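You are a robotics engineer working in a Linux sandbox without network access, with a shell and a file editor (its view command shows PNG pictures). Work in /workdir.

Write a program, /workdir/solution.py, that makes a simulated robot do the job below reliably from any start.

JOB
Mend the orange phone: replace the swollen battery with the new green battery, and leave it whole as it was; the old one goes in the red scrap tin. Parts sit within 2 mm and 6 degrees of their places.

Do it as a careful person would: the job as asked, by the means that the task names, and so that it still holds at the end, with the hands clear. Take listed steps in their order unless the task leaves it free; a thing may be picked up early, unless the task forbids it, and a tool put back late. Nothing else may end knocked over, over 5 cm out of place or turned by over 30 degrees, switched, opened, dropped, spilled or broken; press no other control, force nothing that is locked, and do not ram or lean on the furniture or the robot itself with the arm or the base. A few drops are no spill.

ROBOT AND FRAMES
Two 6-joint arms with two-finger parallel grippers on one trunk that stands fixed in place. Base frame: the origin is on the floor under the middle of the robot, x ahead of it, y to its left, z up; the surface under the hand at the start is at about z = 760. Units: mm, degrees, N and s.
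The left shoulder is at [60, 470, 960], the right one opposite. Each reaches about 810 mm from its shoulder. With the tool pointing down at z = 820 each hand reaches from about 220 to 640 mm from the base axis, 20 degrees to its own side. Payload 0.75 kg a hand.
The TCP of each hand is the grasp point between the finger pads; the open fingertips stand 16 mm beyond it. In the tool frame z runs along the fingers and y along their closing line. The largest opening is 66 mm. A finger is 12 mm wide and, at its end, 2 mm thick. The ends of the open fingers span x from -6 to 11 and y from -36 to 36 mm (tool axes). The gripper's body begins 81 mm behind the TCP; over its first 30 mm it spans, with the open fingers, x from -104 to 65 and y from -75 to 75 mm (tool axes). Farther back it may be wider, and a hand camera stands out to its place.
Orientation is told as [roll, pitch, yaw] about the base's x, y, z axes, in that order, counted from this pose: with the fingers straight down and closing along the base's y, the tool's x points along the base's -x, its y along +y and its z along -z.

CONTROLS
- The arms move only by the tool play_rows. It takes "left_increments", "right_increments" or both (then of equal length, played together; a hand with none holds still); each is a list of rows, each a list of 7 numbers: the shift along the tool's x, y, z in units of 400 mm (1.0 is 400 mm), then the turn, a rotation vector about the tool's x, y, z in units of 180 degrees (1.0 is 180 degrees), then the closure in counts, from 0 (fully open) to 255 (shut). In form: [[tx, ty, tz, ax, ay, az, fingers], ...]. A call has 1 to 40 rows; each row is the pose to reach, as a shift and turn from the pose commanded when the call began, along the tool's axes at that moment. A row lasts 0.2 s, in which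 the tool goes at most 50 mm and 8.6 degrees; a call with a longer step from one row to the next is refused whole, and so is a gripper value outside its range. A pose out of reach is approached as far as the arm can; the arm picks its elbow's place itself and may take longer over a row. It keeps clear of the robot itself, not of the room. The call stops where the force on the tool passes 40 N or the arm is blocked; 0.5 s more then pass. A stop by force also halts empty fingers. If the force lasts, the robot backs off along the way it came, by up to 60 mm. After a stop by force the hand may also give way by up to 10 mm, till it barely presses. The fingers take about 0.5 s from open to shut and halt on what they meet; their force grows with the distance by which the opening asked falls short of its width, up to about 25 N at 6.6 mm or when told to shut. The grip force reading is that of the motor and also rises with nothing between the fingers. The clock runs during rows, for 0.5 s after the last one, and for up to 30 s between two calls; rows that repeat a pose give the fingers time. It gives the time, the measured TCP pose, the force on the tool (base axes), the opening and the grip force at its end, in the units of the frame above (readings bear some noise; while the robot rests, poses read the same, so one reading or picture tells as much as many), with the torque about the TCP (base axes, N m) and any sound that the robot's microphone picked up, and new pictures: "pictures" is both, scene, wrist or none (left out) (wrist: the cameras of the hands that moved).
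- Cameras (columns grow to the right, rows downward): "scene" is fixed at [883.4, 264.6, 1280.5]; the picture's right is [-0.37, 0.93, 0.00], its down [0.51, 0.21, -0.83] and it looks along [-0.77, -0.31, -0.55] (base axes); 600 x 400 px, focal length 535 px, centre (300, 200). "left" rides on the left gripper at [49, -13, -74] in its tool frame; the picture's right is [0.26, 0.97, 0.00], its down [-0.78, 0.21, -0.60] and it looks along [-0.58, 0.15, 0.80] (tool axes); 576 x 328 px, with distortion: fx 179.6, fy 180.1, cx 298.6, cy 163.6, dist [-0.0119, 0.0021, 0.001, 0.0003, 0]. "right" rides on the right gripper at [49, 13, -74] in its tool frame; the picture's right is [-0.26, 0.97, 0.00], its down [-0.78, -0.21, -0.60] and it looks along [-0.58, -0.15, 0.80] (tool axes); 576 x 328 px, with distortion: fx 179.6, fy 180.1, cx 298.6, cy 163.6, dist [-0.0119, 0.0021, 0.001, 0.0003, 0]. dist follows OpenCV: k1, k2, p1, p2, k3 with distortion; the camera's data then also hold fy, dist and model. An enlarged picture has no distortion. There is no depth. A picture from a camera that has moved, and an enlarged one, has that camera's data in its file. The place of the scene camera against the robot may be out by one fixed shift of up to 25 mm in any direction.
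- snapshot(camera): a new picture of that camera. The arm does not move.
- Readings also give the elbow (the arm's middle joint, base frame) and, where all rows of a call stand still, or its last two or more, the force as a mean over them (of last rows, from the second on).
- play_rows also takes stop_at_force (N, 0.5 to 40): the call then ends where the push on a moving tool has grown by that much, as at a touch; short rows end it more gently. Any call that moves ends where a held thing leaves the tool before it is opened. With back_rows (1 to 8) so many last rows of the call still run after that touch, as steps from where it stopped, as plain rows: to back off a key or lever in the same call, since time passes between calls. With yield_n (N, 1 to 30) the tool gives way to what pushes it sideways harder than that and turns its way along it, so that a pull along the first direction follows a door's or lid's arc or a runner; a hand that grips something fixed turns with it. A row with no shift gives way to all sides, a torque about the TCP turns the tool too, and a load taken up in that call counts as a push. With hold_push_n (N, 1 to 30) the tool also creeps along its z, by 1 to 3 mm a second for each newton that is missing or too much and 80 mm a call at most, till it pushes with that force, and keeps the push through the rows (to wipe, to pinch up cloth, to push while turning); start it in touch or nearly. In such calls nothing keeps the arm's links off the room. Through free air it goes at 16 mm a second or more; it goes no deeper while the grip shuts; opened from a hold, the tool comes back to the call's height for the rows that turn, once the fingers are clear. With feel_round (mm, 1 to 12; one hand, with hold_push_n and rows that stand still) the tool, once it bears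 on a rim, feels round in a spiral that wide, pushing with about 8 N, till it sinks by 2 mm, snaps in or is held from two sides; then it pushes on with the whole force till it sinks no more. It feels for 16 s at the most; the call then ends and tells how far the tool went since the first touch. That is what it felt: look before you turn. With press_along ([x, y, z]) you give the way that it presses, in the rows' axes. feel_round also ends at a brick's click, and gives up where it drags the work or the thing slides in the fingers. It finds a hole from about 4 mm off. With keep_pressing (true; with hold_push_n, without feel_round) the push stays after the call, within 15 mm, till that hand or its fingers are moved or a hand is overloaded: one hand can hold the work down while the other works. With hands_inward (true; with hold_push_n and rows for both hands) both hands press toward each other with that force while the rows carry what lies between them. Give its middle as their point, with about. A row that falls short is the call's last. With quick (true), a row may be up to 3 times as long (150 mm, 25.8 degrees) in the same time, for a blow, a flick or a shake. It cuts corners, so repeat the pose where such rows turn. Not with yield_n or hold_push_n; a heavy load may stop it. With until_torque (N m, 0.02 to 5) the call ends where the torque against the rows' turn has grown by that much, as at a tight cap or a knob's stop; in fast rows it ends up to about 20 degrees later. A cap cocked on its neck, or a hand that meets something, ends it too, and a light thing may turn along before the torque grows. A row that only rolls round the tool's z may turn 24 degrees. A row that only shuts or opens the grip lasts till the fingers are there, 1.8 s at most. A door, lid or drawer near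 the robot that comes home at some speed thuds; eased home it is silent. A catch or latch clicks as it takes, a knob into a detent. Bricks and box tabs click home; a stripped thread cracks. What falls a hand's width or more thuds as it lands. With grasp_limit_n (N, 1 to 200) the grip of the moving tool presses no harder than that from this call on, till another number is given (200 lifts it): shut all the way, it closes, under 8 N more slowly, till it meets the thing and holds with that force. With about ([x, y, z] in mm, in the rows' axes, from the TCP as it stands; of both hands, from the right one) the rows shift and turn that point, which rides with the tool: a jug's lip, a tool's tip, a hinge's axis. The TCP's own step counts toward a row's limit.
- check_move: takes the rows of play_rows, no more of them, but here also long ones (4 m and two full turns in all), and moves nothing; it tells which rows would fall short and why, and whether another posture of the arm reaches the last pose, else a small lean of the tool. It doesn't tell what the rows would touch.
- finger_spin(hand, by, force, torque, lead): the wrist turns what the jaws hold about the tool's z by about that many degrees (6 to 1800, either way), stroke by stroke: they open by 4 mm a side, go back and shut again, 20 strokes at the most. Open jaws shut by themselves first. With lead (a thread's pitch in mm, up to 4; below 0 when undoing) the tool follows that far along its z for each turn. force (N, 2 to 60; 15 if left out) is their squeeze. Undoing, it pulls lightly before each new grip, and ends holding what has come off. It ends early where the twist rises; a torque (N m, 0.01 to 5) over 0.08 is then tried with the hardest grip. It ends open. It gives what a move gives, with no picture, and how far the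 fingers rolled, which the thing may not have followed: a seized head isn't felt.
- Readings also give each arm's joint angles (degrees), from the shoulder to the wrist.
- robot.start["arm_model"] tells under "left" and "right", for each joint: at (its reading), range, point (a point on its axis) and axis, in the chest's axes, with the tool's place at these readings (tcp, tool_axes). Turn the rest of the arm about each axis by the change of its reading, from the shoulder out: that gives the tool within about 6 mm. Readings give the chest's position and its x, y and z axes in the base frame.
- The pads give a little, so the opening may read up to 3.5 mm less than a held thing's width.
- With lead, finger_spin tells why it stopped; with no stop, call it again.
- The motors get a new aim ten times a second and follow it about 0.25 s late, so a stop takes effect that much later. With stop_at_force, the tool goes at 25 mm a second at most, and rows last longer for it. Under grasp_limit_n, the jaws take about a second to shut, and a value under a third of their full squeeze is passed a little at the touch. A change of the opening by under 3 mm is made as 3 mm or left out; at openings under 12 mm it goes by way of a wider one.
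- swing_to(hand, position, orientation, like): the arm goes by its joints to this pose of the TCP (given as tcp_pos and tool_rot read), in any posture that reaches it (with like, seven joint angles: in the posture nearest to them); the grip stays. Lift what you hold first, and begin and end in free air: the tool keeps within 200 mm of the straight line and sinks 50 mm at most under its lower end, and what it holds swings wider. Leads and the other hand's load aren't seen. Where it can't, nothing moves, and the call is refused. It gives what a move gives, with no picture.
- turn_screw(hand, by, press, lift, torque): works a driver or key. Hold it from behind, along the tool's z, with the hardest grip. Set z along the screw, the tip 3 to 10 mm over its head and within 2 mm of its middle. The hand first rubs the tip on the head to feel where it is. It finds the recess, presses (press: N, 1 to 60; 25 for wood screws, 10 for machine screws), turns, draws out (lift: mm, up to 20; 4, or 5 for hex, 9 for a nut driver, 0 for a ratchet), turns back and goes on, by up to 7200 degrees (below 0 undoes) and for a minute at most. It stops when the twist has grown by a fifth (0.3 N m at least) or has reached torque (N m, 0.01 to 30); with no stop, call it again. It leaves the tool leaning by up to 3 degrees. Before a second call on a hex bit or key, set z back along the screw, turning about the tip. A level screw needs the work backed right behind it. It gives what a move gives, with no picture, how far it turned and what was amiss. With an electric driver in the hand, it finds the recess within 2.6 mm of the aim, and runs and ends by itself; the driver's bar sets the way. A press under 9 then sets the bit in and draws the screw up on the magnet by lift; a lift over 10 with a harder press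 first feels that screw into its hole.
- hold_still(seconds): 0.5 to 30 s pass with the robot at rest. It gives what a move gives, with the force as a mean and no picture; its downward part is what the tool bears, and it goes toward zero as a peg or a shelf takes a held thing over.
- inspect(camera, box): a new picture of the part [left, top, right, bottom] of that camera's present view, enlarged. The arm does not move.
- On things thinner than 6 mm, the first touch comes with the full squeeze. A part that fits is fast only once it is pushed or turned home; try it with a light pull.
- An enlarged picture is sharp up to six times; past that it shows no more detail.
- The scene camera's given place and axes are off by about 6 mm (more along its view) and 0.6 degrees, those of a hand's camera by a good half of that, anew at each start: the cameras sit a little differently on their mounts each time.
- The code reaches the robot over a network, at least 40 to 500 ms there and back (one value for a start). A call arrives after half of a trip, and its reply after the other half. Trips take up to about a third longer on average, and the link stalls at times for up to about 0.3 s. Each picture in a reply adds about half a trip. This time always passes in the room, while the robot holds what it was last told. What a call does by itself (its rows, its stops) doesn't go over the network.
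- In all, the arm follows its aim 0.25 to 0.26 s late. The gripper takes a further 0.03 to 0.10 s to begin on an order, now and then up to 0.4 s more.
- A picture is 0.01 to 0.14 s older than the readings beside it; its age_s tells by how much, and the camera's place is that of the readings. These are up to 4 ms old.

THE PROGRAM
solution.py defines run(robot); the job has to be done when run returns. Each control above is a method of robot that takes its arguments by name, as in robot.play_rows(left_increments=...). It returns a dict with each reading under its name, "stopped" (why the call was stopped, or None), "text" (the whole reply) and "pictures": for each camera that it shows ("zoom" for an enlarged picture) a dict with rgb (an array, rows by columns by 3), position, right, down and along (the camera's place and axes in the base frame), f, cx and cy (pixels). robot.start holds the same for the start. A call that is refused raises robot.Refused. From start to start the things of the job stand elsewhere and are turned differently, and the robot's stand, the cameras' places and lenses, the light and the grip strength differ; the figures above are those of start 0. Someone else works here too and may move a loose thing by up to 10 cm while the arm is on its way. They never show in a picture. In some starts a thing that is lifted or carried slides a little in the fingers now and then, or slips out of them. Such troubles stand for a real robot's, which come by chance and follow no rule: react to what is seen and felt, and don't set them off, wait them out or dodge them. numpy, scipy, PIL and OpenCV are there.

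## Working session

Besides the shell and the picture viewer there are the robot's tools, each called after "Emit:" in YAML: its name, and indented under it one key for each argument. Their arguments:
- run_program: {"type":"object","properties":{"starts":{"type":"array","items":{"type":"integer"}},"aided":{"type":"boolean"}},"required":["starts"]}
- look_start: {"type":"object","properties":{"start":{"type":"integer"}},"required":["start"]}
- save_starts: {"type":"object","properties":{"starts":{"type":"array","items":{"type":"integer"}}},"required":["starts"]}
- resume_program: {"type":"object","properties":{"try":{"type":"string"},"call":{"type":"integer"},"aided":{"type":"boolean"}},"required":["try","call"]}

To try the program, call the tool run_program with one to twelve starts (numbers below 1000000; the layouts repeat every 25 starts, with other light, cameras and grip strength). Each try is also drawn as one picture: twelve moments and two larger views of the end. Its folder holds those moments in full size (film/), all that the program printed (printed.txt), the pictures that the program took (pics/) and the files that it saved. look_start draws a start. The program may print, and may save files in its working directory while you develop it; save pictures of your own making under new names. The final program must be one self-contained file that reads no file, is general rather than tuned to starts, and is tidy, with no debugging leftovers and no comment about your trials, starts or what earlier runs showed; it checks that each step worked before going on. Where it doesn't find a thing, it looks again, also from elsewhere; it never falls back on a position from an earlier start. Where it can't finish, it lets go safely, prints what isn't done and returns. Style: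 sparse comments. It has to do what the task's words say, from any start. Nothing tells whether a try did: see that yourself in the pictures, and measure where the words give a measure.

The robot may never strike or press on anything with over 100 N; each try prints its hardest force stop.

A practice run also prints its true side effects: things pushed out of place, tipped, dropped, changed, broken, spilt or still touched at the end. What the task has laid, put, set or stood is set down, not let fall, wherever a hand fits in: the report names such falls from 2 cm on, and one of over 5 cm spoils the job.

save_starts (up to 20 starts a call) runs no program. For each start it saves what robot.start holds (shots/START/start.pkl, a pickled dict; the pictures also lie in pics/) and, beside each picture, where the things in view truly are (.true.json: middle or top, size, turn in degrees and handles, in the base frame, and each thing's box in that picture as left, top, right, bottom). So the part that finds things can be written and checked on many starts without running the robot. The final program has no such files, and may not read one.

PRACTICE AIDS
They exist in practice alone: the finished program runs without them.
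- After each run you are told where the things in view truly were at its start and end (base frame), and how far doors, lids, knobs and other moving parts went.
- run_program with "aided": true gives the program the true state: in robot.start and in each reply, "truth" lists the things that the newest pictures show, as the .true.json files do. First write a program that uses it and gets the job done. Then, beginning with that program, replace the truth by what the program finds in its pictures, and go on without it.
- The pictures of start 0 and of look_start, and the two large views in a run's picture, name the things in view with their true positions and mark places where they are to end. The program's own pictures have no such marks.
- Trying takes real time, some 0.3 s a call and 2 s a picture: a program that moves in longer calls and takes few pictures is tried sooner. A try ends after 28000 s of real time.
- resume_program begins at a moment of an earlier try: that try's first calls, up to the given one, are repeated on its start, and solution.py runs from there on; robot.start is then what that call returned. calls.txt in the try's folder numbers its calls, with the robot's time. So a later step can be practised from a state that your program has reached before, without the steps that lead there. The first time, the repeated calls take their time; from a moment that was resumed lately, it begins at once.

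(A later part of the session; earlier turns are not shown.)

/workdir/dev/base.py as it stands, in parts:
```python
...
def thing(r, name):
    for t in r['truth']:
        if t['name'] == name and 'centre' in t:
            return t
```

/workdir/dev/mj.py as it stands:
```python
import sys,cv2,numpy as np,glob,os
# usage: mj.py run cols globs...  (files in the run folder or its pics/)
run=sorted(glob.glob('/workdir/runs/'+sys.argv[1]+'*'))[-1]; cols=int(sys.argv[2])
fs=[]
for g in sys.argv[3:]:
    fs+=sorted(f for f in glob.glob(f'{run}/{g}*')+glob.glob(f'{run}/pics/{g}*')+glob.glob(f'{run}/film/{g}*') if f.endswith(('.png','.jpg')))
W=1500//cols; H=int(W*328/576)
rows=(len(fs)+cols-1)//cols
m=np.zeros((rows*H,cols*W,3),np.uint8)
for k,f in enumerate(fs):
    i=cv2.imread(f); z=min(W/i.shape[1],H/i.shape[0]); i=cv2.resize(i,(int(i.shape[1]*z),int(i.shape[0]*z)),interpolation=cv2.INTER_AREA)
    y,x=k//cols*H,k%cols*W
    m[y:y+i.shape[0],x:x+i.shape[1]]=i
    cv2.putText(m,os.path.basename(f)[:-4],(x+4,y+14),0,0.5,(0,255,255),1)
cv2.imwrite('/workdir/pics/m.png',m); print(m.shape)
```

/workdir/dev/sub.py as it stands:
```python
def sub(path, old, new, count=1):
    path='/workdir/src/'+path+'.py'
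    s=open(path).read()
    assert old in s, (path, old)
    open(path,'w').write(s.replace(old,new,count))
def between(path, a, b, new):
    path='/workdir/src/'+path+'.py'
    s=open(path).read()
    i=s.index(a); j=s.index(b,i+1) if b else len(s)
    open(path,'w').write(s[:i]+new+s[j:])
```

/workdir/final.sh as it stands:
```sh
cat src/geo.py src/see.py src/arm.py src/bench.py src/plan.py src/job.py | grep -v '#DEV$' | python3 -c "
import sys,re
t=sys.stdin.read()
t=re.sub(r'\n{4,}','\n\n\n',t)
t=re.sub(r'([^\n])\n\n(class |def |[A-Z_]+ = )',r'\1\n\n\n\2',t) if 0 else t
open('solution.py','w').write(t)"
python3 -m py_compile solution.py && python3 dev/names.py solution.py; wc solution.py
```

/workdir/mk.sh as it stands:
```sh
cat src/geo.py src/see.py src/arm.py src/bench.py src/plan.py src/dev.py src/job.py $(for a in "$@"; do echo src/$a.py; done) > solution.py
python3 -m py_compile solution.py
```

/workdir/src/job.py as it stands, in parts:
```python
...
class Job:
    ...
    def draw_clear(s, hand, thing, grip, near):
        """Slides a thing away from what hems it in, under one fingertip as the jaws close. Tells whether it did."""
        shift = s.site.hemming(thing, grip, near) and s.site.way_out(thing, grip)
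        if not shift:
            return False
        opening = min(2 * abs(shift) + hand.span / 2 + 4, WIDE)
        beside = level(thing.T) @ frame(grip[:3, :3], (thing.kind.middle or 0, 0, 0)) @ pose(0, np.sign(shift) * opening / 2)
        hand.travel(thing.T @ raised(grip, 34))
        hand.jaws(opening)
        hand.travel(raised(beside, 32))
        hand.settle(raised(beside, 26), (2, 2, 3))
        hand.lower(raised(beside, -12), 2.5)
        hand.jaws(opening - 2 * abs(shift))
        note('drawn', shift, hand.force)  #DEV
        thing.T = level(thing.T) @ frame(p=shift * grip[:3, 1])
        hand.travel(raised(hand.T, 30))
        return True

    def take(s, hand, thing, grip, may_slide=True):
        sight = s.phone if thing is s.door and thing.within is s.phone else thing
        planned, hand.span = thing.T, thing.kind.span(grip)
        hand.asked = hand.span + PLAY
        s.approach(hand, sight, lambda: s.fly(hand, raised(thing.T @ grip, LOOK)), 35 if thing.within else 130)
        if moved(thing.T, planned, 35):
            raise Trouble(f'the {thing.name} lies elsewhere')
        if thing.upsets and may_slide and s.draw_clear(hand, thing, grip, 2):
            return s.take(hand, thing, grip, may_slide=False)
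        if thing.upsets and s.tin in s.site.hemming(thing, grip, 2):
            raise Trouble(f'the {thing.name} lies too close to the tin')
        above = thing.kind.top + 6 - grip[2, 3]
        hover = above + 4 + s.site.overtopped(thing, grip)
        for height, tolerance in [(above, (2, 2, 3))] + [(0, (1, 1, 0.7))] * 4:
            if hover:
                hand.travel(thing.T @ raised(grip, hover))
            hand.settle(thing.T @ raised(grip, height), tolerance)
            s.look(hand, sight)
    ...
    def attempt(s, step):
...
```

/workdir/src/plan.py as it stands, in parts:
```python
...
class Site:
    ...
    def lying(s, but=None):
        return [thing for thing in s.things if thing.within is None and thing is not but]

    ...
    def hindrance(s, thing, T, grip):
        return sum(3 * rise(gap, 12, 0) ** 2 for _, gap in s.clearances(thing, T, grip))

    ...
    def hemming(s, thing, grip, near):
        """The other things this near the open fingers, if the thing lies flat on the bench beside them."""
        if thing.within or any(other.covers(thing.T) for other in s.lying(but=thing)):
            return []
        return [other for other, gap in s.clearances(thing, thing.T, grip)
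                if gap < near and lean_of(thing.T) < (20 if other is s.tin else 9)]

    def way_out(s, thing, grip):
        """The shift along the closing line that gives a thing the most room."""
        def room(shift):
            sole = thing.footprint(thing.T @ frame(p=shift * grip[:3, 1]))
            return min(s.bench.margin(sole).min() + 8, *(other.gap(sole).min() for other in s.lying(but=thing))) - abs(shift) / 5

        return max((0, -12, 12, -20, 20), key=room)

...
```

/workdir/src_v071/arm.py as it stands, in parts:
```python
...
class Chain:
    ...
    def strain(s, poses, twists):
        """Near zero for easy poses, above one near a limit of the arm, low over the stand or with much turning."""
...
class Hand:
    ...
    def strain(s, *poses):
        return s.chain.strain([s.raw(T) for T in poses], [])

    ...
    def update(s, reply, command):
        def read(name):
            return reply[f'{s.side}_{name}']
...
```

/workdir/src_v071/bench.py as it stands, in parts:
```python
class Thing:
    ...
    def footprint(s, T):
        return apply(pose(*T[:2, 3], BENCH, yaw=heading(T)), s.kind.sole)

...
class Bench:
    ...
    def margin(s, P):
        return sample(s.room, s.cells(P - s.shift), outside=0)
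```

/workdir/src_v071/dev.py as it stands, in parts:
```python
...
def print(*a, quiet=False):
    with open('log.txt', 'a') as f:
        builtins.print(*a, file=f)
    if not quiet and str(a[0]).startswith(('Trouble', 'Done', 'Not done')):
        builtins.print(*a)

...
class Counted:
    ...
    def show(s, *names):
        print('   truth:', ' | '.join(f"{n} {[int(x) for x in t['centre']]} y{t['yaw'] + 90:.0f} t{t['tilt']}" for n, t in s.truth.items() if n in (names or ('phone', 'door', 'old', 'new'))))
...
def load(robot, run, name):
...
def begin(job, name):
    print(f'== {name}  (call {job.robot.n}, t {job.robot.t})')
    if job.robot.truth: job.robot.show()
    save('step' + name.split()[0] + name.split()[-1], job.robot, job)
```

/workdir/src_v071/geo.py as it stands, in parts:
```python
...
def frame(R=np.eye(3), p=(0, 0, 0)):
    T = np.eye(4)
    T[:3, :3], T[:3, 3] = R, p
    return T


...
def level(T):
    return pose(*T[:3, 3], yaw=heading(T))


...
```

View /workdir/runs/074_start166/film.png

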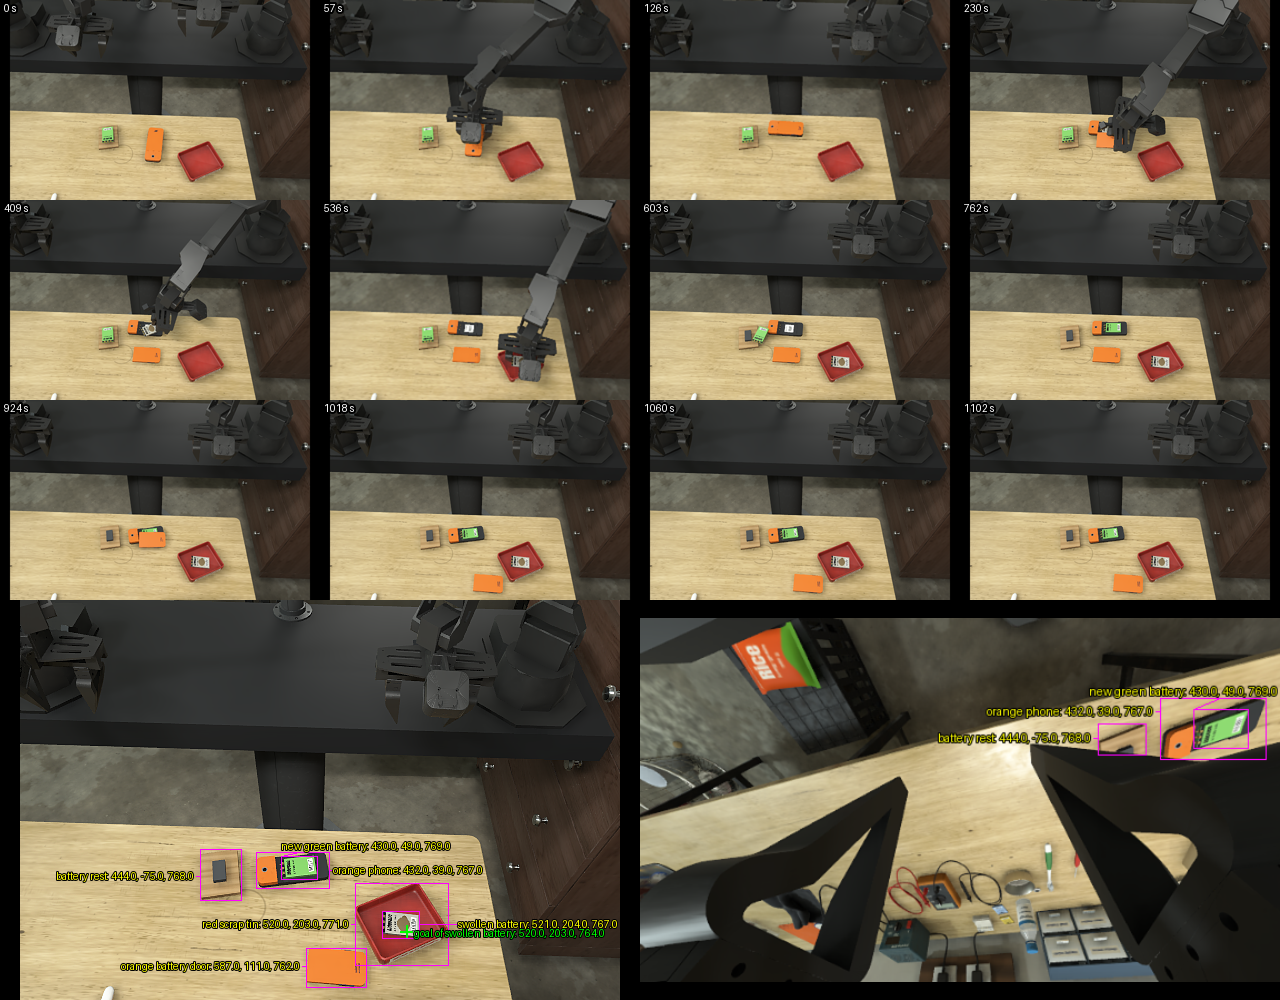

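```bash
cd /workdir && python3 - <<'E'
exec(open('/workdir/dev/sub.py').read())
sub('plan',"""            sole = thing.footprint(thing.T @ frame(p=shift * grip[:3, 1]))
            return min(s.bench.margin(sole).min() + 8, *(other.gap(sole).min() for other in s.lying(but=thing))) - abs(shift) / 5
""","""            T = thing.T @ frame(p=shift * grip[:3, 1])
            sole = thing.footprint(T)
            gap = min(s.bench.margin(sole).min() + 8, *(other.gap(sole).min() for other in s.lying(but=thing)))
            return gap - abs(shift) / 5 - 2 * s.hindrance(thing, T, grip) - hand.strain(level(T) @ grip)
""")
sub('plan',"def way_out(s, thing, grip):","def way_out(s, hand, thing, grip):")
sub('job',"s.site.way_out(thing, grip)","s.site.way_out(hand, thing, grip)")
sub('job',"if thing.upsets and s.tin in s.site.hemming(thing, grip, 2):","if 0 < thing.upsets < 5 and s.tin in s.site.hemming(thing, grip, 2):")
E
cat > src/x15.py <<'E'


def run(robot):
    now = robot.start
    robot, job = load(robot, '074_start166', 'steprefitdoor')
    robot.n = 623
    for h in job.hands:
        h.update(now, None)
    job.door.upsets = 1
    job.door.misses = 1
    for name, step in [('refit the door', job.close_phone), ('put the phone back', job.put_back)]:
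        begin(job, name)
        if not job.attempt(step):
            print('Not done:', name)
            return
    robot.show()
    print('Done.')
E
sh mk.sh x15; sed -n 620,627p runs/074_start166/calls.txt
```

```text
620 981.0 s snapshot
621 982.0 s inspect
622 983.9 s play_rows
623 988.4 s play_rows
624 988.8 s snapshot
625 995.4 s play_rows
626 995.8 s snapshot
627 996.6 s inspect
```

Emit:
resume_program:
  try: "074_start166"
  call: 623
  aided: true

```text
start 166: the program ran to its end; ended at 1220 s after 149 calls; force stops 0; side effects: none; picture: runs/075_start166/film.png
truly, at the start (base frame, mm): orange phone middle [467.0, 67.0, 767.0], turned -94.0 degrees; new green battery middle [444.0, -80.0, 779.0], turned -80.0 degrees; orange battery door middle [452.0, 68.0, 772.0], turned -94.0 degrees; red scrap tin top [519.0, 204.0, 764.0], turned 116.0 degrees; battery rest middle [444.0, -80.0, 768.0], turned -80.0 degrees; red scrap tin middle [519.0, 204.0, 771.0], turned 116.0 degrees; cross-head screwdriver middle [712.0, -130.0, 765.0], turned -2.0 degrees; star screwdriver middle [712.0, -102.0, 765.0], turned 1.0 degrees; flat screwdriver middle [712.0, -74.0, 765.0], turned 4.0 degrees
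truly, at the end (base frame, mm): orange phone middle [467.0, 67.0, 767.0], turned -94.0 degrees; orange battery door middle [452.0, 68.0, 772.0], turned -93.0 degrees; swollen battery middle [519.0, 206.0, 767.0], turned 175.0 degrees; red scrap tin top [518.0, 205.0, 764.0], turned 115.0 degrees; red scrap tin middle [518.0, 205.0, 771.0], turned 115.0 degrees; battery rest middle [444.0, -75.0, 768.0], turned -79.0 degrees
Trouble: the door lies too close to the tin
Trouble: the door lies too close to the tin
Trouble: the door lies too close to the tin
Trouble: the door lies too close to the tin
Done.
```

```bash
cd /workdir && cp -r src src_v075 && sh final.sh && cp solution.py final_c.py && grep -n "note(\|DEV\|pickle\|open(\|truth\|seen(\|troubled\|#" solution.py | head; awk 'length>140' solution.py | wc -l; sed -n '/^def candidates/,/^class Chain/p' solution.py
```

```text
undefined []
unused ['_', '__init__', 'run']
attrs never read []
attrs unknown []
 1559  9041 69953 solution.py
1035:    # Seeing
1149:    # Moving
1443:    # The steps
0
def candidates(pic, kind, near, reach, tilt):
    """Likely poses of a thing within reach of another pose, each with its merit."""
    found, sigma = [], (20, 20, 10, tilt, tilt, 10)
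    for score, T in search(pic, kind, near, reach):
        if score > 0.25:
            T = facing(pic, fit(pic, T, kind.edges, (6, 4, 3), sigma)[0], kind, near)
            T, share = fit(pic, T, kind.edges, (4, 3), sigma)
            if share > 0.4 and score + share > 1.1:
                found.append((score + share, T))
    return found


SAG = np.array([0, 0.5, 0.1, 0, 0, 0])
BAND = np.array([0.15, 1.0, 0.4, 0.15, 0.15, 0.12])
NEGLIGIBLE = np.array([0.04, 0.04, 0.08, 0.15, 0.12, 0.25])
STIFFNESS = np.array([1.3, 4.5, 3.7, 0.9, 2.6, 0.15])
SPARE = np.array([10, 4, 5, 10, 5, 12])
WIDE = 66
TOUCH = 6
BULGES = np.array([(-108, -15, -97), (-108, 15, -97), (50, 0, -75), (0, -55, -50), (0, 55, -50)])
STAND_FRONT, STAND_TOP = 215, 820


class Chain:
```

Emit:
run_program:
  starts: [212,213,214,215,216,217,218,219,220,221,222,223]

```text
start 212: the program ran to its end; ended at 459 s after 348 calls; force stops 0; side effects: none; picture: runs/076_start212/film.png
truly, at the start (base frame, mm): orange phone middle [419.0, 60.0, 767.0], turned -68.0 degrees; new green battery middle [393.0, -43.0, 779.0], turned -67.0 degrees; orange battery door middle [405.0, 54.0, 772.0], turned -68.0 degrees; red scrap tin top [410.0, 190.0, 764.0], turned 164.0 degrees; battery rest middle [393.0, -43.0, 768.0], turned -67.0 degrees; red scrap tin middle [410.0, 190.0, 771.0], turned 164.0 degrees; cross-head screwdriver middle [612.0, -130.0, 765.0], turned -2.0 degrees; star screwdriver middle [612.0, -102.0, 765.0], turned 1.0 degrees; flat screwdriver middle [612.0, -74.0, 765.0], turned 4.0 degrees; cleaning brush middle [620.0, -195.0, 768.0], turned 0.0 degrees; plastic pry tool middle [610.0, -35.0, 762.0], turned 2.0 degrees; small steel dish middle [650.0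, -275.0, 774.0], turned -90.0 degrees; scrap tray middle [610.0, 210.0, 775.0], turned -87.0 degrees
truly, at the end (base frame, mm): orange phone middle [420.0, 59.0, 767.0], turned -68.0 degrees; orange battery door middle [406.0, 53.0, 772.0], turned -68.0 degrees; swollen battery middle [410.0, 189.0, 767.0], turned 104.0 degrees; red scrap tin top [411.0, 190.0, 764.0], turned 164.0 degrees; red scrap tin middle [411.0, 190.0, 771.0], turned 164.0 degrees; battery rest middle [393.0, -43.0, 768.0], turned -67.0 degrees; scrap tray middle [610.0, 210.0, 775.0], turned -87.0 degrees; scrap circuit board middle [610.0, 211.0, 765.0], turned -87.0 degrees; scrap circuit board middle [607.0, 267.0, 765.0], turned -87.0 degrees; scrap circuit board middle [613.0, 155.0, 765.0], turned -87.0 degrees; cleaning brush middle [620.0, -195.0, 768.0], turned 0.0 degrees; cross-head screwdriver middle [612.0, -130.0, 765.0], turned -2.0 degrees; black test lead plug middle [595.0, -474.0, 797.0], turned -90.0 degrees; small steel dish middle [650.0, -275.0, 774.0], turned -90.0 degrees; red test lead plug middle [595.0, -506.0, 797.0], turned -90.0 degrees; black test lead middle [660.0, -382.0, 765.0]
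truly, parts that move: kitchen scale tare button slides from 0 (shut) to 2 (open) mm: -0 at the start, -0 to -0 on the way, -0 at the end; multimeter dial turns from 0 (shut) to 100 (open) degrees: 0 at the start, 0 to 0 on the way, 0 at the end
Trouble: stopped in row 22 (right hand): the held thing left the tool; the commanded pose is now the measured one
Trouble: the new battery lies elsewhere
Done.

start 213: the program ran to its end; ended at 491 s after 331 calls; force stops 0; side effects: none; picture: runs/076_start213/film.png
truly, at the start (base frame, mm): orange phone middle [416.0, 51.0, 767.0], turned -75.0 degrees; new green battery middle [458.0, -59.0, 779.0], turned -68.0 degrees; orange battery door middle [401.0, 47.0, 772.0], turned -75.0 degrees; red scrap tin top [452.0, 196.0, 764.0], turned 21.0 degrees; battery rest middle [458.0, -59.0, 768.0], turned -68.0 degrees; red scrap tin middle [452.0, 196.0, 771.0], turned 21.0 degrees; cross-head screwdriver middle [612.0, -130.0, 765.0], turned -2.0 degrees; star screwdriver middle [612.0, -102.0, 765.0], turned 1.0 degrees; flat screwdriver middle [612.0, -74.0, 765.0], turned 4.0 degrees; cleaning brush middle [620.0, -195.0, 768.0], turned 0.0 degrees; plastic pry tool middle [610.0, -35.0, 762.0], turned 2.0 degrees; scrap tray middle [610.0, 210.0, 775.0], turned -87.0 degrees; scrap circuit board middle [610.0, 211.0, 765.0], turned -87.0 degrees; scrap circuit board middle [613.0, 155.0, 765.0], turned -87.0 degrees; scrap circuit board middle [607.0, 267.0, 765.0], turned -87.0 degrees; small steel dish middle [650.0, -275.0, 774.0], turned -90.0 degrees
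truly, at the end (base frame, mm): orange phone middle [417.0, 51.0, 767.0], turned -75.0 degrees; orange battery door middle [402.0, 48.0, 772.0], turned -75.0 degrees; swollen battery middle [455.0, 194.0, 767.0], turned 111.0 degrees; red scrap tin top [452.0, 196.0, 764.0], turned 21.0 degrees; red scrap tin middle [452.0, 196.0, 771.0], turned 21.0 degrees; cleaning brush middle [620.0, -195.0, 768.0], turned 0.0 degrees; battery rest middle [458.0, -59.0, 768.0], turned -68.0 degrees; cross-head screwdriver middle [612.0, -130.0, 765.0], turned -2.0 degrees; star screwdriver middle [612.0, -102.0, 765.0], turned 1.0 degrees; flat screwdriver middle [612.0, -74.0, 765.0], turned 4.0 degrees; small steel dish middle [650.0, -275.0, 774.0], turned -90.0 degrees; plastic pry tool middle [610.0, -35.0, 762.0], turned 2.0 degrees; black test lead middle [660.0, -382.0, 765.0]; loudspeaker middle [720.0, -230.0, 762.0], turned -90.0 degrees; lid middle [780.0, -275.0, 878.0], turned -90.0 degrees; scrap tray middle [610.0, 210.0, 775.0], turned -87.0 degrees
truly, parts that move: kitchen scale tare button slides from 0 (shut) to 2 (open) mm: -0 at the start, -0 to -0 on the way, -0 at the end
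Trouble: stopped in row 13 (left hand): the held thing left the tool; the commanded pose is now the measured one
Done.

start 214: the program ran to its end; ended at 404 s after 329 calls; force stops 0; side effects: none; picture: runs/076_start214/film.png
truly, at the start (base frame, mm): orange phone middle [395.0, 55.0, 767.0], turned -80.0 degrees; new green battery middle [382.0, -97.0, 779.0], turned -101.0 degrees; orange battery door middle [380.0, 52.0, 772.0], turned -80.0 degrees; red scrap tin top [461.0, 210.0, 764.0], turned -101.0 degrees; battery rest middle [382.0, -97.0, 768.0], turned -101.0 degrees; red scrap tin middle [461.0, 210.0, 771.0], turned -101.0 degrees; flat screwdriver middle [612.0, -74.0, 765.0], turned 4.0 degrees; scrap circuit board middle [613.0, 155.0, 765.0], turned -87.0 degrees; scrap tray middle [610.0, 210.0, 775.0], turned -87.0 degrees; star screwdriver middle [612.0, -102.0, 765.0], turned 1.0 degrees; scrap circuit board middle [610.0, 211.0, 765.0], turned -87.0 degrees; cross-head screwdriver middle [612.0, -130.0, 765.0], turned -2.0 degrees
truly, at the end (base frame, mm): orange phone middle [398.0, 51.0, 767.0], turned -80.0 degrees; orange battery door middle [383.0, 49.0, 772.0], turned -80.0 degrees; swollen battery middle [461.0, 209.0, 767.0], turned 109.0 degrees; red scrap tin top [461.0, 210.0, 764.0], turned -101.0 degrees; red scrap tin middle [461.0, 210.0, 771.0], turned -101.0 degrees; battery rest middle [382.0, -97.0, 768.0], turned -101.0 degrees; scrap circuit board middle [607.0, 267.0, 765.0], turned -87.0 degrees; scrap tray middle [610.0, 210.0, 775.0], turned -87.0 degrees; scrap circuit board middle [610.0, 211.0, 765.0], turned -87.0 degrees; scrap circuit board middle [613.0, 155.0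, 765.0], turned -87.0 degrees
truly, parts that move: kitchen scale tare button slides from 0 (shut) to 2 (open) mm: -0 at the start, -0 to -0 on the way, -0 at the end
Trouble: stopped in row 5 (left hand): the held thing left the tool; the commanded pose is now the measured one
Done.

start 215: the program ran to its end; ended at 432 s after 279 calls; force stops 0; side effects: none; picture: runs/076_start215/film.png
truly, at the start (base frame, mm): orange phone middle [348.0, 165.0, 767.0], turned -75.0 degrees; new green battery middle [305.0, 15.0, 779.0], turned -112.0 degrees; orange battery door middle [334.0, 161.0, 772.0], turned -75.0 degrees; red scrap tin top [388.0, 311.0, 764.0], turned -89.0 degrees; battery rest middle [305.0, 15.0, 768.0], turned -112.0 degrees; flat screwdriver middle [562.0, -24.0, 765.0], turned 4.0 degrees; star screwdriver middle [562.0, -52.0, 765.0], turned 1.0 degrees; cross-head screwdriver middle [562.0, -80.0, 765.0], turned -2.0 degrees; plastic pry tool middle [560.0, 15.0, 762.0], turned 2.0 degrees; red scrap tin middle [388.0, 311.0, 771.0], turned -89.0 degrees; cleaning brush middle [570.0, -145.0, 768.0], turned 0.0 degrees; scrap circuit board middle [557.0, 317.0, 765.0], turned -87.0 degrees; scrap tray middle [560.0, 260.0, 775.0], turned -87.0 degrees; small steel dish middle [600.0, -225.0, 774.0], turned -90.0 degrees; loudspeaker middle [670.0, -180.0, 762.0], turned -90.0 degrees; lid middle [730.0, -225.0, 878.0], turned -90.0 degrees
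truly, at the end (base frame, mm): orange phone middle [347.0, 168.0, 767.0], turned -75.0 degrees; orange battery door middle [333.0, 164.0, 772.0], turned -74.0 degrees; swollen battery middle [393.0, 312.0, 767.0], turned 91.0 degrees; red scrap tin top [388.0, 311.0, 764.0], turned -89.0 degrees; red scrap tin middle [388.0, 311.0, 771.0], turned -89.0 degrees; scrap circuit board middle [557.0, 317.0, 765.0], turned -87.0 degrees; scrap tray middle [560.0, 260.0, 775.0], turned -87.0 degrees; scrap circuit board middle [560.0, 261.0, 765.0], turned -87.0 degrees; black test lead plug middle [545.0, -424.0, 797.0], turned -90.0 degrees; scrap circuit board middle [563.0, 205.0, 765.0], turned -87.0 degrees; battery rest middle [305.0, 15.0, 768.0], turned -112.0 degrees; red test lead plug middle [545.0, -456.0, 797.0], turned -90.0 degrees; cleaning brush middle [570.0, -145.0, 768.0], turned 0.0 degrees; small steel dish middle [600.0, -225.0, 774.0], turned -90.0 degrees; black test lead middle [610.0, -332.0, 765.0]; cross-head screwdriver middle [562.0, -80.0, 765.0], turned -2.0 degrees
truly, parts that move: kitchen scale tare button slides from 0 (shut) to 2 (open) mm: -0 at the start, -0 to -0 on the way, -0 at the end; multimeter dial turns from 0 (shut) to 100 (open) degrees: 0 at the start, 0 to 0 on the way, 0 at the end; loudspeaker drawer slides from 0 (shut) to 100 (open) mm: 0 at the start, 0 to 0 on the way, 0 at the end
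Done.

start 216: the program ran to its end; ended at 518 s after 309 calls; force stops 0; side effects: none; picture: runs/076_start216/film.png
truly, at the start (base frame, mm): orange phone middle [467.0, 67.0, 767.0], turned -94.0 degrees; new green battery middle [444.0, -80.0, 779.0], turned -80.0 degrees; orange battery door middle [452.0, 68.0, 772.0], turned -94.0 degrees; red scrap tin top [519.0, 204.0, 764.0], turned 116.0 degrees; red scrap tin middle [519.0, 204.0, 771.0], turned 116.0 degrees; battery rest middle [444.0, -80.0, 768.0], turned -80.0 degrees; scrap tray middle [710.0, 210.0, 775.0], turned -87.0 degrees; scrap circuit board middle [707.0, 267.0, 765.0], turned -87.0 degrees; scrap circuit board middle [710.0, 211.0, 765.0], turned -87.0 degrees; scrap circuit board middle [713.0, 155.0, 765.0], turned -87.0 degrees; star screwdriver middle [712.0, -102.0, 765.0], turned 1.0 degrees; flat screwdriver middle [712.0, -74.0, 765.0], turned 4.0 degrees; cross-head screwdriver middle [712.0, -130.0, 765.0], turned -2.0 degrees
truly, at the end (base frame, mm): orange phone middle [468.0, 67.0, 767.0], turned -93.0 degrees; orange battery door middle [453.0, 67.0, 772.0], turned -93.0 degrees; swollen battery middle [521.0, 202.0, 767.0], turned 176.0 degrees; red scrap tin top [519.0, 204.0, 764.0], turned 116.0 degrees; battery rest middle [444.0, -80.0, 768.0], turned -80.0 degrees; red scrap tin middle [519.0, 204.0, 771.0], turned 116.0 degrees
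truly, parts that move: kitchen scale tare button slides from 0 (shut) to 2 (open) mm: -0 at the start, -0 to -0 on the way, -0 at the end
Done.

start 217: the program ran to its end; ended at 402 s after 282 calls; force stops 0; side effects: none; picture: runs/076_start217/film.png
truly, at the start (base frame, mm): orange phone middle [372.0, 79.0, 767.0], turned -100.0 degrees; new green battery middle [433.0, -54.0, 779.0], turned -62.0 degrees; orange battery door middle [357.0, 82.0, 772.0], turned -100.0 degrees; red scrap tin top [379.0, 195.0, 764.0], turned -78.0 degrees; battery rest middle [433.0, -54.0, 768.0], turned -62.0 degrees; red scrap tin middle [379.0, 195.0, 771.0], turned -78.0 degrees; flat screwdriver middle [612.0, -74.0, 765.0], turned 4.0 degrees; star screwdriver middle [612.0, -102.0, 765.0], turned 1.0 degrees; cross-head screwdriver middle [612.0, -130.0, 765.0], turned -2.0 degrees; plastic pry tool middle [610.0, -35.0, 762.0], turned 2.0 degrees; cleaning brush middle [620.0, -195.0, 768.0], turned 0.0 degrees; scrap circuit board middle [613.0, 155.0, 765.0], turned -87.0 degrees; scrap tray middle [610.0, 210.0, 775.0], turned -87.0 degrees; scrap circuit board middle [610.0, 211.0, 765.0], turned -87.0 degrees; scrap circuit board middle [607.0, 267.0, 765.0], turned -87.0 degrees; small steel dish middle [650.0, -275.0, 774.0], turned -90.0 degrees
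truly, at the end (base frame, mm): orange phone middle [375.0, 75.0, 767.0], turned -100.0 degrees; orange battery door middle [360.0, 78.0, 772.0], turned -100.0 degrees; swollen battery middle [379.0, 194.0, 767.0], turned 102.0 degrees; red scrap tin top [379.0, 195.0, 764.0], turned -78.0 degrees; red scrap tin middle [379.0, 195.0, 771.0], turned -78.0 degrees; battery rest middle [433.0, -54.0, 768.0], turned -62.0 degrees; scrap tray middle [610.0, 210.0, 775.0], turned -87.0 degrees; scrap circuit board middle [610.0, 211.0, 765.0], turned -87.0 degrees; scrap circuit board middle [607.0, 267.0, 765.0], turned -87.0 degrees; scrap circuit board middle [613.0, 155.0, 765.0], turned -87.0 degrees; cleaning brush middle [620.0, -195.0, 768.0], turned 0.0 degrees; cross-head screwdriver middle [612.0, -130.0, 765.0], turned -2.0 degrees; black test lead plug middle [595.0, -474.0, 797.0], turned -90.0 degrees; small steel dish middle [650.0, -275.0, 774.0], turned -90.0 degrees; red test lead plug middle [595.0, -506.0, 797.0], turned -90.0 degrees; black test lead middle [660.0, -382.0, 765.0]
truly, parts that move: kitchen scale tare button slides from 0 (shut) to 2 (open) mm: -0 at the start, -0 to -0 on the way, -0 at the end
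Done.

start 218: the program ran to its end; ended at 529 s after 383 calls; force stops 0; side effects: none; picture: runs/076_start218/film.png
truly, at the start (base frame, mm): orange phone middle [418.0, 41.0, 767.0], turned -95.0 degrees; new green battery middle [375.0, -51.0, 779.0], turned -112.0 degrees; orange battery door middle [403.0, 42.0, 772.0], turned -95.0 degrees; red scrap tin top [432.0, 189.0, 764.0], turned 138.0 degrees; battery rest middle [375.0, -51.0, 768.0], turned -112.0 degrees; red scrap tin middle [432.0, 189.0, 771.0], turned 138.0 degrees; scrap circuit board middle [607.0, 267.0, 765.0], turned -87.0 degrees; scrap tray middle [610.0, 210.0, 775.0], turned -87.0 degrees; scrap circuit board middle [610.0, 211.0, 765.0], turned -87.0 degrees; scrap circuit board middle [613.0, 155.0, 765.0], turned -87.0 degrees; flat screwdriver middle [612.0, -74.0, 765.0], turned 4.0 degrees; star screwdriver middle [612.0, -102.0, 765.0], turned 1.0 degrees; cross-head screwdriver middle [612.0, -130.0, 765.0], turned -2.0 degrees; plastic pry tool middle [610.0, -35.0, 762.0], turned 2.0 degrees; cleaning brush middle [620.0, -195.0, 768.0], turned 0.0 degrees; kitchen scale tare button middle [764.0, 145.0, 779.0], slid to -0.0 (shut 0.0, open 2.0)
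truly, at the end (base frame, mm): orange phone middle [418.0, 43.0, 767.0], turned -95.0 degrees; orange battery door middle [403.0, 44.0, 772.0], turned -94.0 degrees; swollen battery middle [431.0, 191.0, 767.0], turned 108.0 degrees; red scrap tin top [431.0, 190.0, 764.0], turned 138.0 degrees; red scrap tin middle [431.0, 190.0, 771.0], turned 138.0 degrees; scrap tray middle [610.0, 210.0, 775.0], turned -87.0 degrees; scrap circuit board middle [610.0, 211.0, 765.0], turned -87.0 degrees; scrap circuit board middle [607.0, 267.0, 765.0], turned -87.0 degrees; scrap circuit board middle [613.0, 155.0, 765.0], turned -87.0 degrees; battery rest middle [375.0, -51.0, 768.0], turned -112.0 degrees; plastic pry tool middle [610.0, -35.0, 762.0], turned 2.0 degrees; cleaning brush middle [620.0, -195.0, 768.0], turned 0.0 degrees; cross-head screwdriver middle [612.0, -130.0, 765.0], turned -2.0 degrees; kitchen scale tare button middle [764.0, 145.0, 779.0], slid to -0.0 (shut 0.0, open 2.0); black test lead plug middle [595.0, -474.0, 797.0], turned -90.0 degrees; flat screwdriver middle [612.0, -74.0, 765.0], turned 4.0 degrees
truly, parts that move: kitchen scale tare button slides from 0 (shut) to 2 (open) mm: -0 at the start, -0 to -0 on the way, -0 at the end
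Trouble: the new battery is not in its seat
Trouble: the phone is not where it was
Done.

start 219: the program ran to its end; ended at 448 s after 275 calls; force stops 0; side effects: none; picture: runs/076_start219/film.png
truly, at the start (base frame, mm): orange phone middle [437.0, 65.0, 767.0], turned -109.0 degrees; new green battery middle [431.0, -64.0, 779.0], turned -97.0 degrees; orange battery door middle [423.0, 70.0, 772.0], turned -109.0 degrees; red scrap tin top [424.0, 198.0, 764.0], turned -81.0 degrees; battery rest middle [431.0, -64.0, 768.0], turned -97.0 degrees; red scrap tin middle [424.0, 198.0, 771.0], turned -81.0 degrees; flat screwdriver middle [612.0, -74.0, 765.0], turned 4.0 degrees; star screwdriver middle [612.0, -102.0, 765.0], turned 1.0 degrees; cross-head screwdriver middle [612.0, -130.0, 765.0], turned -2.0 degrees; plastic pry tool middle [610.0, -35.0, 762.0], turned 2.0 degrees; cleaning brush middle [620.0, -195.0, 768.0], turned 0.0 degrees; scrap circuit board middle [613.0, 155.0, 765.0], turned -87.0 degrees; small steel dish middle [650.0, -275.0, 774.0], turned -90.0 degrees; scrap tray middle [610.0, 210.0, 775.0], turned -87.0 degrees
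truly, at the end (base frame, mm): orange phone middle [438.0, 64.0, 767.0], turned -109.0 degrees; orange battery door middle [424.0, 69.0, 772.0], turned -108.0 degrees; swollen battery middle [426.0, 198.0, 767.0], turned 99.0 degrees; red scrap tin top [424.0, 198.0, 764.0], turned -81.0 degrees; red scrap tin middle [424.0, 198.0, 771.0], turned -81.0 degrees; battery rest middle [431.0, -64.0, 768.0], turned -97.0 degrees; scrap tray middle [610.0, 210.0, 775.0], turned -87.0 degrees; scrap circuit board middle [607.0, 267.0, 765.0], turned -87.0 degrees; scrap circuit board middle [610.0, 211.0, 765.0], turned -87.0 degrees; scrap circuit board middle [613.0, 155.0, 765.0], turned -87.0 degrees; cleaning brush middle [620.0, -195.0, 768.0], turned 0.0 degrees; cross-head screwdriver middle [612.0, -130.0, 765.0], turned -2.0 degrees; black test lead plug middle [595.0, -474.0, 797.0], turned -90.0 degrees; star screwdriver middle [612.0, -102.0, 765.0], turned 1.0 degrees; small steel dish middle [650.0, -275.0, 774.0], turned -90.0 degrees; red test lead plug middle [595.0, -506.0, 797.0], turned -90.0 degrees
truly, parts that move: multimeter dial turns from 0 (shut) to 100 (open) degrees: 0 at the start, 0 to 0 on the way, 0 at the end
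Done.

start 220: the program ran to its end; ended at 1663 s after 958 calls; force stops 0; side effects: none; picture: runs/076_start220/film.png
truly, at the start (base frame, mm): orange phone middle [355.0, 20.0, 767.0], turned -85.0 degrees; new green battery middle [418.0, -71.0, 779.0], turned -119.0 degrees; orange battery door middle [340.0, 19.0, 772.0], turned -85.0 degrees; red scrap tin top [395.0, 124.0, 764.0], turned -169.0 degrees; red scrap tin middle [395.0, 124.0, 771.0], turned -169.0 degrees; battery rest middle [418.0, -71.0, 768.0], turned -119.0 degrees; scrap circuit board middle [607.0, 267.0, 765.0], turned -87.0 degrees; scrap tray middle [610.0, 210.0, 775.0], turned -87.0 degrees; scrap circuit board middle [610.0, 211.0, 765.0], turned -87.0 degrees; scrap circuit board middle [613.0, 155.0, 765.0], turned -87.0 degrees; cross-head screwdriver middle [612.0, -130.0, 765.0], turned -2.0 degrees; star screwdriver middle [612.0, -102.0, 765.0], turned 1.0 degrees; flat screwdriver middle [612.0, -74.0, 765.0], turned 4.0 degrees; cleaning brush middle [620.0, -195.0, 768.0], turned 0.0 degrees; plastic pry tool middle [610.0, -35.0, 762.0], turned 2.0 degrees; kitchen scale tare button middle [764.0, 145.0, 779.0], slid to -0.0 (shut 0.0, open 2.0)
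truly, at the end (base frame, mm): orange phone middle [302.0, -41.0, 767.0], turned -171.0 degrees; new green battery middle [301.0, -31.0, 769.0], turned -171.0 degrees; orange battery door middle [355.0, 343.0, 762.0], turned 112.0 degrees; swollen battery middle [397.0, 122.0, 767.0], turned 101.0 degrees; red scrap tin top [395.0, 124.0, 764.0], turned -169.0 degrees; red scrap tin middle [395.0, 124.0, 771.0], turned -169.0 degrees; battery rest middle [418.0, -71.0, 768.0], turned -119.0 degrees; scrap circuit board middle [607.0, 267.0, 765.0], turned -87.0 degrees; scrap tray middle [610.0, 210.0, 775.0], turned -87.0 degrees; scrap circuit board middle [610.0, 211.0, 765.0], turned -87.0 degrees; scrap circuit board middle [613.0, 155.0, 765.0], turned -87.0 degrees; cleaning brush middle [620.0, -195.0, 768.0], turned 0.0 degrees; cross-head screwdriver middle [612.0, -130.0, 765.0], turned -2.0 degrees; black test lead plug middle [595.0, -474.0, 797.0], turned -90.0 degrees; star screwdriver middle [612.0, -102.0, 765.0], turned 1.0 degrees; small steel dish middle [650.0, -275.0, 774.0], turned -90.0 degrees
truly, parts that move: kitchen scale tare button slides from 0 (shut) to 2 (open) mm: -0 at the start, -0 to -0 on the way, -0 at the end
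Trouble: the left camera does not make out its fingers
Trouble: the left camera does not make out its fingers
Trouble: the left camera does not make out its fingers
Trouble: the fingers missed the door
Trouble: the fingers missed the door
Trouble: the fingers missed the door
Trouble: the fingers missed the swollen battery
Trouble: the fingers missed the swollen battery
Trouble: the fingers missed the swollen battery
Trouble: the fingers missed the swollen battery
Trouble: the fingers missed the swollen battery
Trouble: the fingers missed the swollen battery
Trouble: the fingers missed the swollen battery
Trouble: the fingers missed the swollen battery
Trouble: the fingers missed the swollen battery
Trouble: the fingers missed the swollen battery
Trouble: the fingers missed the swollen battery
Trouble: the fingers missed the door
Trouble: the fingers missed the door
Trouble: the fingers missed the door
Trouble: the fingers missed the door
Trouble: the fingers missed the door
Trouble: the fingers missed the door
Trouble: the fingers missed the door
Trouble: the fingers missed the door
Trouble: the fingers missed the door
Trouble: the fingers missed the door
Trouble: the fingers missed the door
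Trouble: the fingers missed the door
Not done: refit the door, put the phone back

start 221: the program ran to its end; ended at 445 s after 307 calls; force stops 0; side effects: none; picture: runs/076_start221/film.png
truly, at the start (base frame, mm): orange phone middle [339.0, 81.0, 767.0], turned -77.0 degrees; new green battery middle [319.0, -72.0, 779.0], turned -94.0 degrees; orange battery door middle [324.0, 78.0, 772.0], turned -77.0 degrees; red scrap tin top [461.0, 185.0, 764.0], turned -89.0 degrees; red scrap tin middle [461.0, 185.0, 771.0], turned -89.0 degrees; battery rest middle [319.0, -72.0, 768.0], turned -94.0 degrees; scrap circuit board middle [607.0, 267.0, 765.0], turned -87.0 degrees; scrap tray middle [610.0, 210.0, 775.0], turned -87.0 degrees; scrap circuit board middle [610.0, 211.0, 765.0], turned -87.0 degrees; scrap circuit board middle [613.0, 155.0, 765.0], turned -87.0 degrees; flat screwdriver middle [612.0, -74.0, 765.0], turned 4.0 degrees; star screwdriver middle [612.0, -102.0, 765.0], turned 1.0 degrees; cross-head screwdriver middle [612.0, -130.0, 765.0], turned -2.0 degrees; plastic pry tool middle [610.0, -35.0, 762.0], turned 2.0 degrees; cleaning brush middle [620.0, -195.0, 768.0], turned 0.0 degrees; kitchen scale tare button middle [764.0, 145.0, 779.0], slid to -0.0 (shut 0.0, open 2.0)
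truly, at the end (base frame, mm): orange phone middle [339.0, 80.0, 767.0], turned -76.0 degrees; orange battery door middle [325.0, 77.0, 772.0], turned -76.0 degrees; swollen battery middle [463.0, 185.0, 767.0], turned 122.0 degrees; red scrap tin top [462.0, 185.0, 764.0], turned -89.0 degrees; red scrap tin middle [462.0, 185.0, 771.0], turned -89.0 degrees; battery rest middle [319.0, -72.0, 768.0], turned -94.0 degrees; scrap tray middle [610.0, 210.0, 775.0], turned -87.0 degrees; scrap circuit board middle [610.0, 211.0, 765.0], turned -87.0 degrees; scrap circuit board middle [607.0, 267.0, 765.0], turned -87.0 degrees; cleaning brush middle [620.0, -195.0, 768.0], turned 0.0 degrees; scrap circuit board middle [613.0, 155.0, 765.0], turned -87.0 degrees; cross-head screwdriver middle [612.0, -130.0, 765.0], turned -2.0 degrees; black test lead plug middle [595.0, -474.0, 797.0], turned -90.0 degrees; star screwdriver middle [612.0, -102.0, 765.0], turned 1.0 degrees; small steel dish middle [650.0, -275.0, 774.0], turned -90.0 degrees; flat screwdriver middle [612.0, -74.0, 765.0], turned 4.0 degrees
truly, parts that move: kitchen scale tare button slides from 0 (shut) to 2 (open) mm: -0 at the start, -0 to -0 on the way, -0 at the end
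Done.

start 222: the program ran to its end; ended at 519 s after 323 calls; force stops 0; side effects: none; picture: runs/076_start222/film.png
truly, at the start (base frame, mm): orange phone middle [314.0, 23.0, 767.0], turned -89.0 degrees; new green battery middle [426.0, -74.0, 779.0], turned -91.0 degrees; orange battery door middle [299.0, 22.0, 772.0], turned -89.0 degrees; red scrap tin top [324.0, 136.0, 764.0], turned 31.0 degrees; red scrap tin middle [324.0, 136.0, 771.0], turned 31.0 degrees; battery rest middle [426.0, -74.0, 768.0], turned -91.0 degrees; cross-head screwdriver middle [562.0, -130.0, 765.0], turned -2.0 degrees; star screwdriver middle [562.0, -102.0, 765.0], turned 1.0 degrees; flat screwdriver middle [562.0, -74.0, 765.0], turned 4.0 degrees; cleaning brush middle [570.0, -195.0, 768.0], turned 0.0 degrees; scrap circuit board middle [563.0, 155.0, 765.0], turned -87.0 degrees; scrap tray middle [560.0, 210.0, 775.0], turned -87.0 degrees; scrap circuit board middle [560.0, 211.0, 765.0], turned -87.0 degrees; plastic pry tool middle [560.0, -35.0, 762.0], turned 2.0 degrees; scrap circuit board middle [557.0, 267.0, 765.0], turned -87.0 degrees; small steel dish middle [600.0, -275.0, 774.0], turned -90.0 degrees
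truly, at the end (base frame, mm): orange phone middle [316.0, 19.0, 767.0], turned -89.0 degrees; orange battery door middle [301.0, 18.0, 772.0], turned -88.0 degrees; swollen battery middle [323.0, 135.0, 767.0], turned 91.0 degrees; red scrap tin top [324.0, 136.0, 764.0], turned 31.0 degrees; red scrap tin middle [324.0, 136.0, 771.0], turned 31.0 degrees; battery rest middle [426.0, -74.0, 768.0], turned -91.0 degrees; scrap tray middle [560.0, 210.0, 775.0], turned -87.0 degrees; scrap circuit board middle [560.0, 211.0, 765.0], turned -87.0 degrees; scrap circuit board middle [557.0, 267.0, 765.0], turned -87.0 degrees; cleaning brush middle [570.0, -195.0, 768.0], turned 0.0 degrees; scrap circuit board middle [563.0, 155.0, 765.0], turned -87.0 degrees; black test lead plug middle [545.0, -474.0, 797.0], turned -90.0 degrees; small steel dish middle [600.0, -275.0, 774.0], turned -90.0 degrees; flat screwdriver middle [562.0, -74.0, 765.0], turned 4.0 degrees; black test lead middle [610.0, -382.0, 765.0]; multimeter dial middle [598.0, -490.0, 794.0], turned to 0.0 degrees (shut 0.0, open 100.0)
truly, parts that move: kitchen scale tare button slides from 0 (shut) to 2 (open) mm: -0 at the start, -0 to -0 on the way, -0 at the end; multimeter dial turns from 0 (shut) to 100 (open) degrees: 0 at the start, 0 to 0 on the way, 0 at the end
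Done.

start 223: the program ran to its end; ended at 482 s after 351 calls; force stops 0; side effects: none; picture: runs/076_start223/film.png
truly, at the start (base frame, mm): orange phone middle [454.0, 95.0, 767.0], turned -79.0 degrees; new green battery middle [479.0, -75.0, 779.0], turned -75.0 degrees; orange battery door middle [439.0, 92.0, 772.0], turned -79.0 degrees; red scrap tin top [456.0, 226.0, 764.0], turned -96.0 degrees; battery rest middle [479.0, -75.0, 768.0], turned -75.0 degrees; red scrap tin middle [456.0, 226.0, 771.0], turned -96.0 degrees; scrap circuit board middle [707.0, 267.0, 765.0], turned -87.0 degrees; scrap tray middle [710.0, 210.0, 775.0], turned -87.0 degrees; scrap circuit board middle [710.0, 211.0, 765.0], turned -87.0 degrees; scrap circuit board middle [713.0, 155.0, 765.0], turned -87.0 degrees; flat screwdriver middle [712.0, -74.0, 765.0], turned 4.0 degrees; star screwdriver middle [712.0, -102.0, 765.0], turned 1.0 degrees; cross-head screwdriver middle [712.0, -130.0, 765.0], turned -2.0 degrees; plastic pry tool middle [710.0, -35.0, 762.0], turned 2.0 degrees
truly, at the end (base frame, mm): orange phone middle [455.0, 92.0, 767.0], turned -79.0 degrees; orange battery door middle [440.0, 89.0, 772.0], turned -78.0 degrees; swollen battery middle [460.0, 225.0, 767.0], turned 114.0 degrees; red scrap tin top [456.0, 226.0, 764.0], turned -96.0 degrees; red scrap tin middle [456.0, 226.0, 771.0], turned -96.0 degrees; scrap tray middle [710.0, 210.0, 775.0], turned -87.0 degrees; scrap circuit board middle [710.0, 211.0, 765.0], turned -87.0 degrees; scrap circuit board middle [707.0, 267.0, 765.0], turned -87.0 degrees; scrap circuit board middle [713.0, 155.0, 765.0], turned -87.0 degrees; battery rest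 middle [479.0, -75.0, 768.0], turned -75.0 degrees; plastic pry tool middle [710.0, -35.0, 762.0], turned 2.0 degrees; flat screwdriver middle [712.0, -74.0, 765.0], turned 4.0 degrees
truly, parts that move: kitchen scale tare button slides from 0 (shut) to 2 (open) mm: -0 at the start, -0 to -0 on the way, -0 at the end
Done.
```

```bash
cd /workdir; ls runs/076_start220/pics | grep png | sort -n | head -28 | tr '\n' ' '; head -50 runs/076_start220/calls.txt | tr '\n' ';'; f=$(ls runs/076_start220/pics | grep zoom.png | sort -n | head -22 | sed -n '1p;2p;3p;5p;19p;20p' | sed 's/.png//'); python3 dev/mj.py 076_start220 2 $f
```

```text
000_left.png 000_right.png 000_scene.png 005_zoom.png 008_zoom.png 010_scene.png 013_zoom.png 015_zoom.png 018_scene.png 021_zoom.png 023_zoom.png 026_scene.png 029_zoom.png 031_zoom.png 035_zoom.png 038_scene.png 040_left.png 042_zoom.png 045_scene.png 046_scene.png 047_scene.png 050_left.png 051_zoom.png 053_zoom.png 060_zoom.png 063_zoom.png 067_zoom.png 076_left.png 1 4.8 s play_rows;2 7.6 s play_rows;3 9.9 s play_rows;4 10.3 s inspect;5 14.0 s play_rows;6 14.4 s inspect;7 18.5 s play_rows;8 18.9 s snapshot;9 24.6 s play_rows;10 25.0 s inspect;11 28.8 s play_rows;12 29.3 s inspect;13 33.4 s play_rows;14 33.8 s snapshot;15 40.1 s play_rows;16 40.5 s inspect;17 44.4 s play_rows;18 44.8 s inspect;19 48.9 s play_rows;20 49.4 s snapshot;21 55.3 s play_rows;22 55.7 s inspect;23 59.5 s play_rows;24 60.0 s inspect;25 64.2 s play_rows;26 66.4 s play_rows;27 66.9 s inspect;28 69.3 s play_rows;29 69.7 s snapshot;30 74.5 s play_rows;31 74.9 s snapshot;32 75.9 s inspect;33 80.2 s play_rows;34 80.7 s snapshot;35 82.4 s snapshot;36 84.2 s snapshot;37 91.8 s play_rows;38 92.3 s snapshot;39 93.2 s inspect;40 95.2 s play_rows;41 95.7 s inspect;42 97.3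 s play_rows;43 98.4 s play_rows;44 99.6 s play_rows;45 100.7 s play_rows;46 101.8 s play_rows;47 102.2 s inspect;48 104.8 s play_rows;49 105.2 s inspect;50 107.6 s play_rows;(1281, 1500, 3)
```

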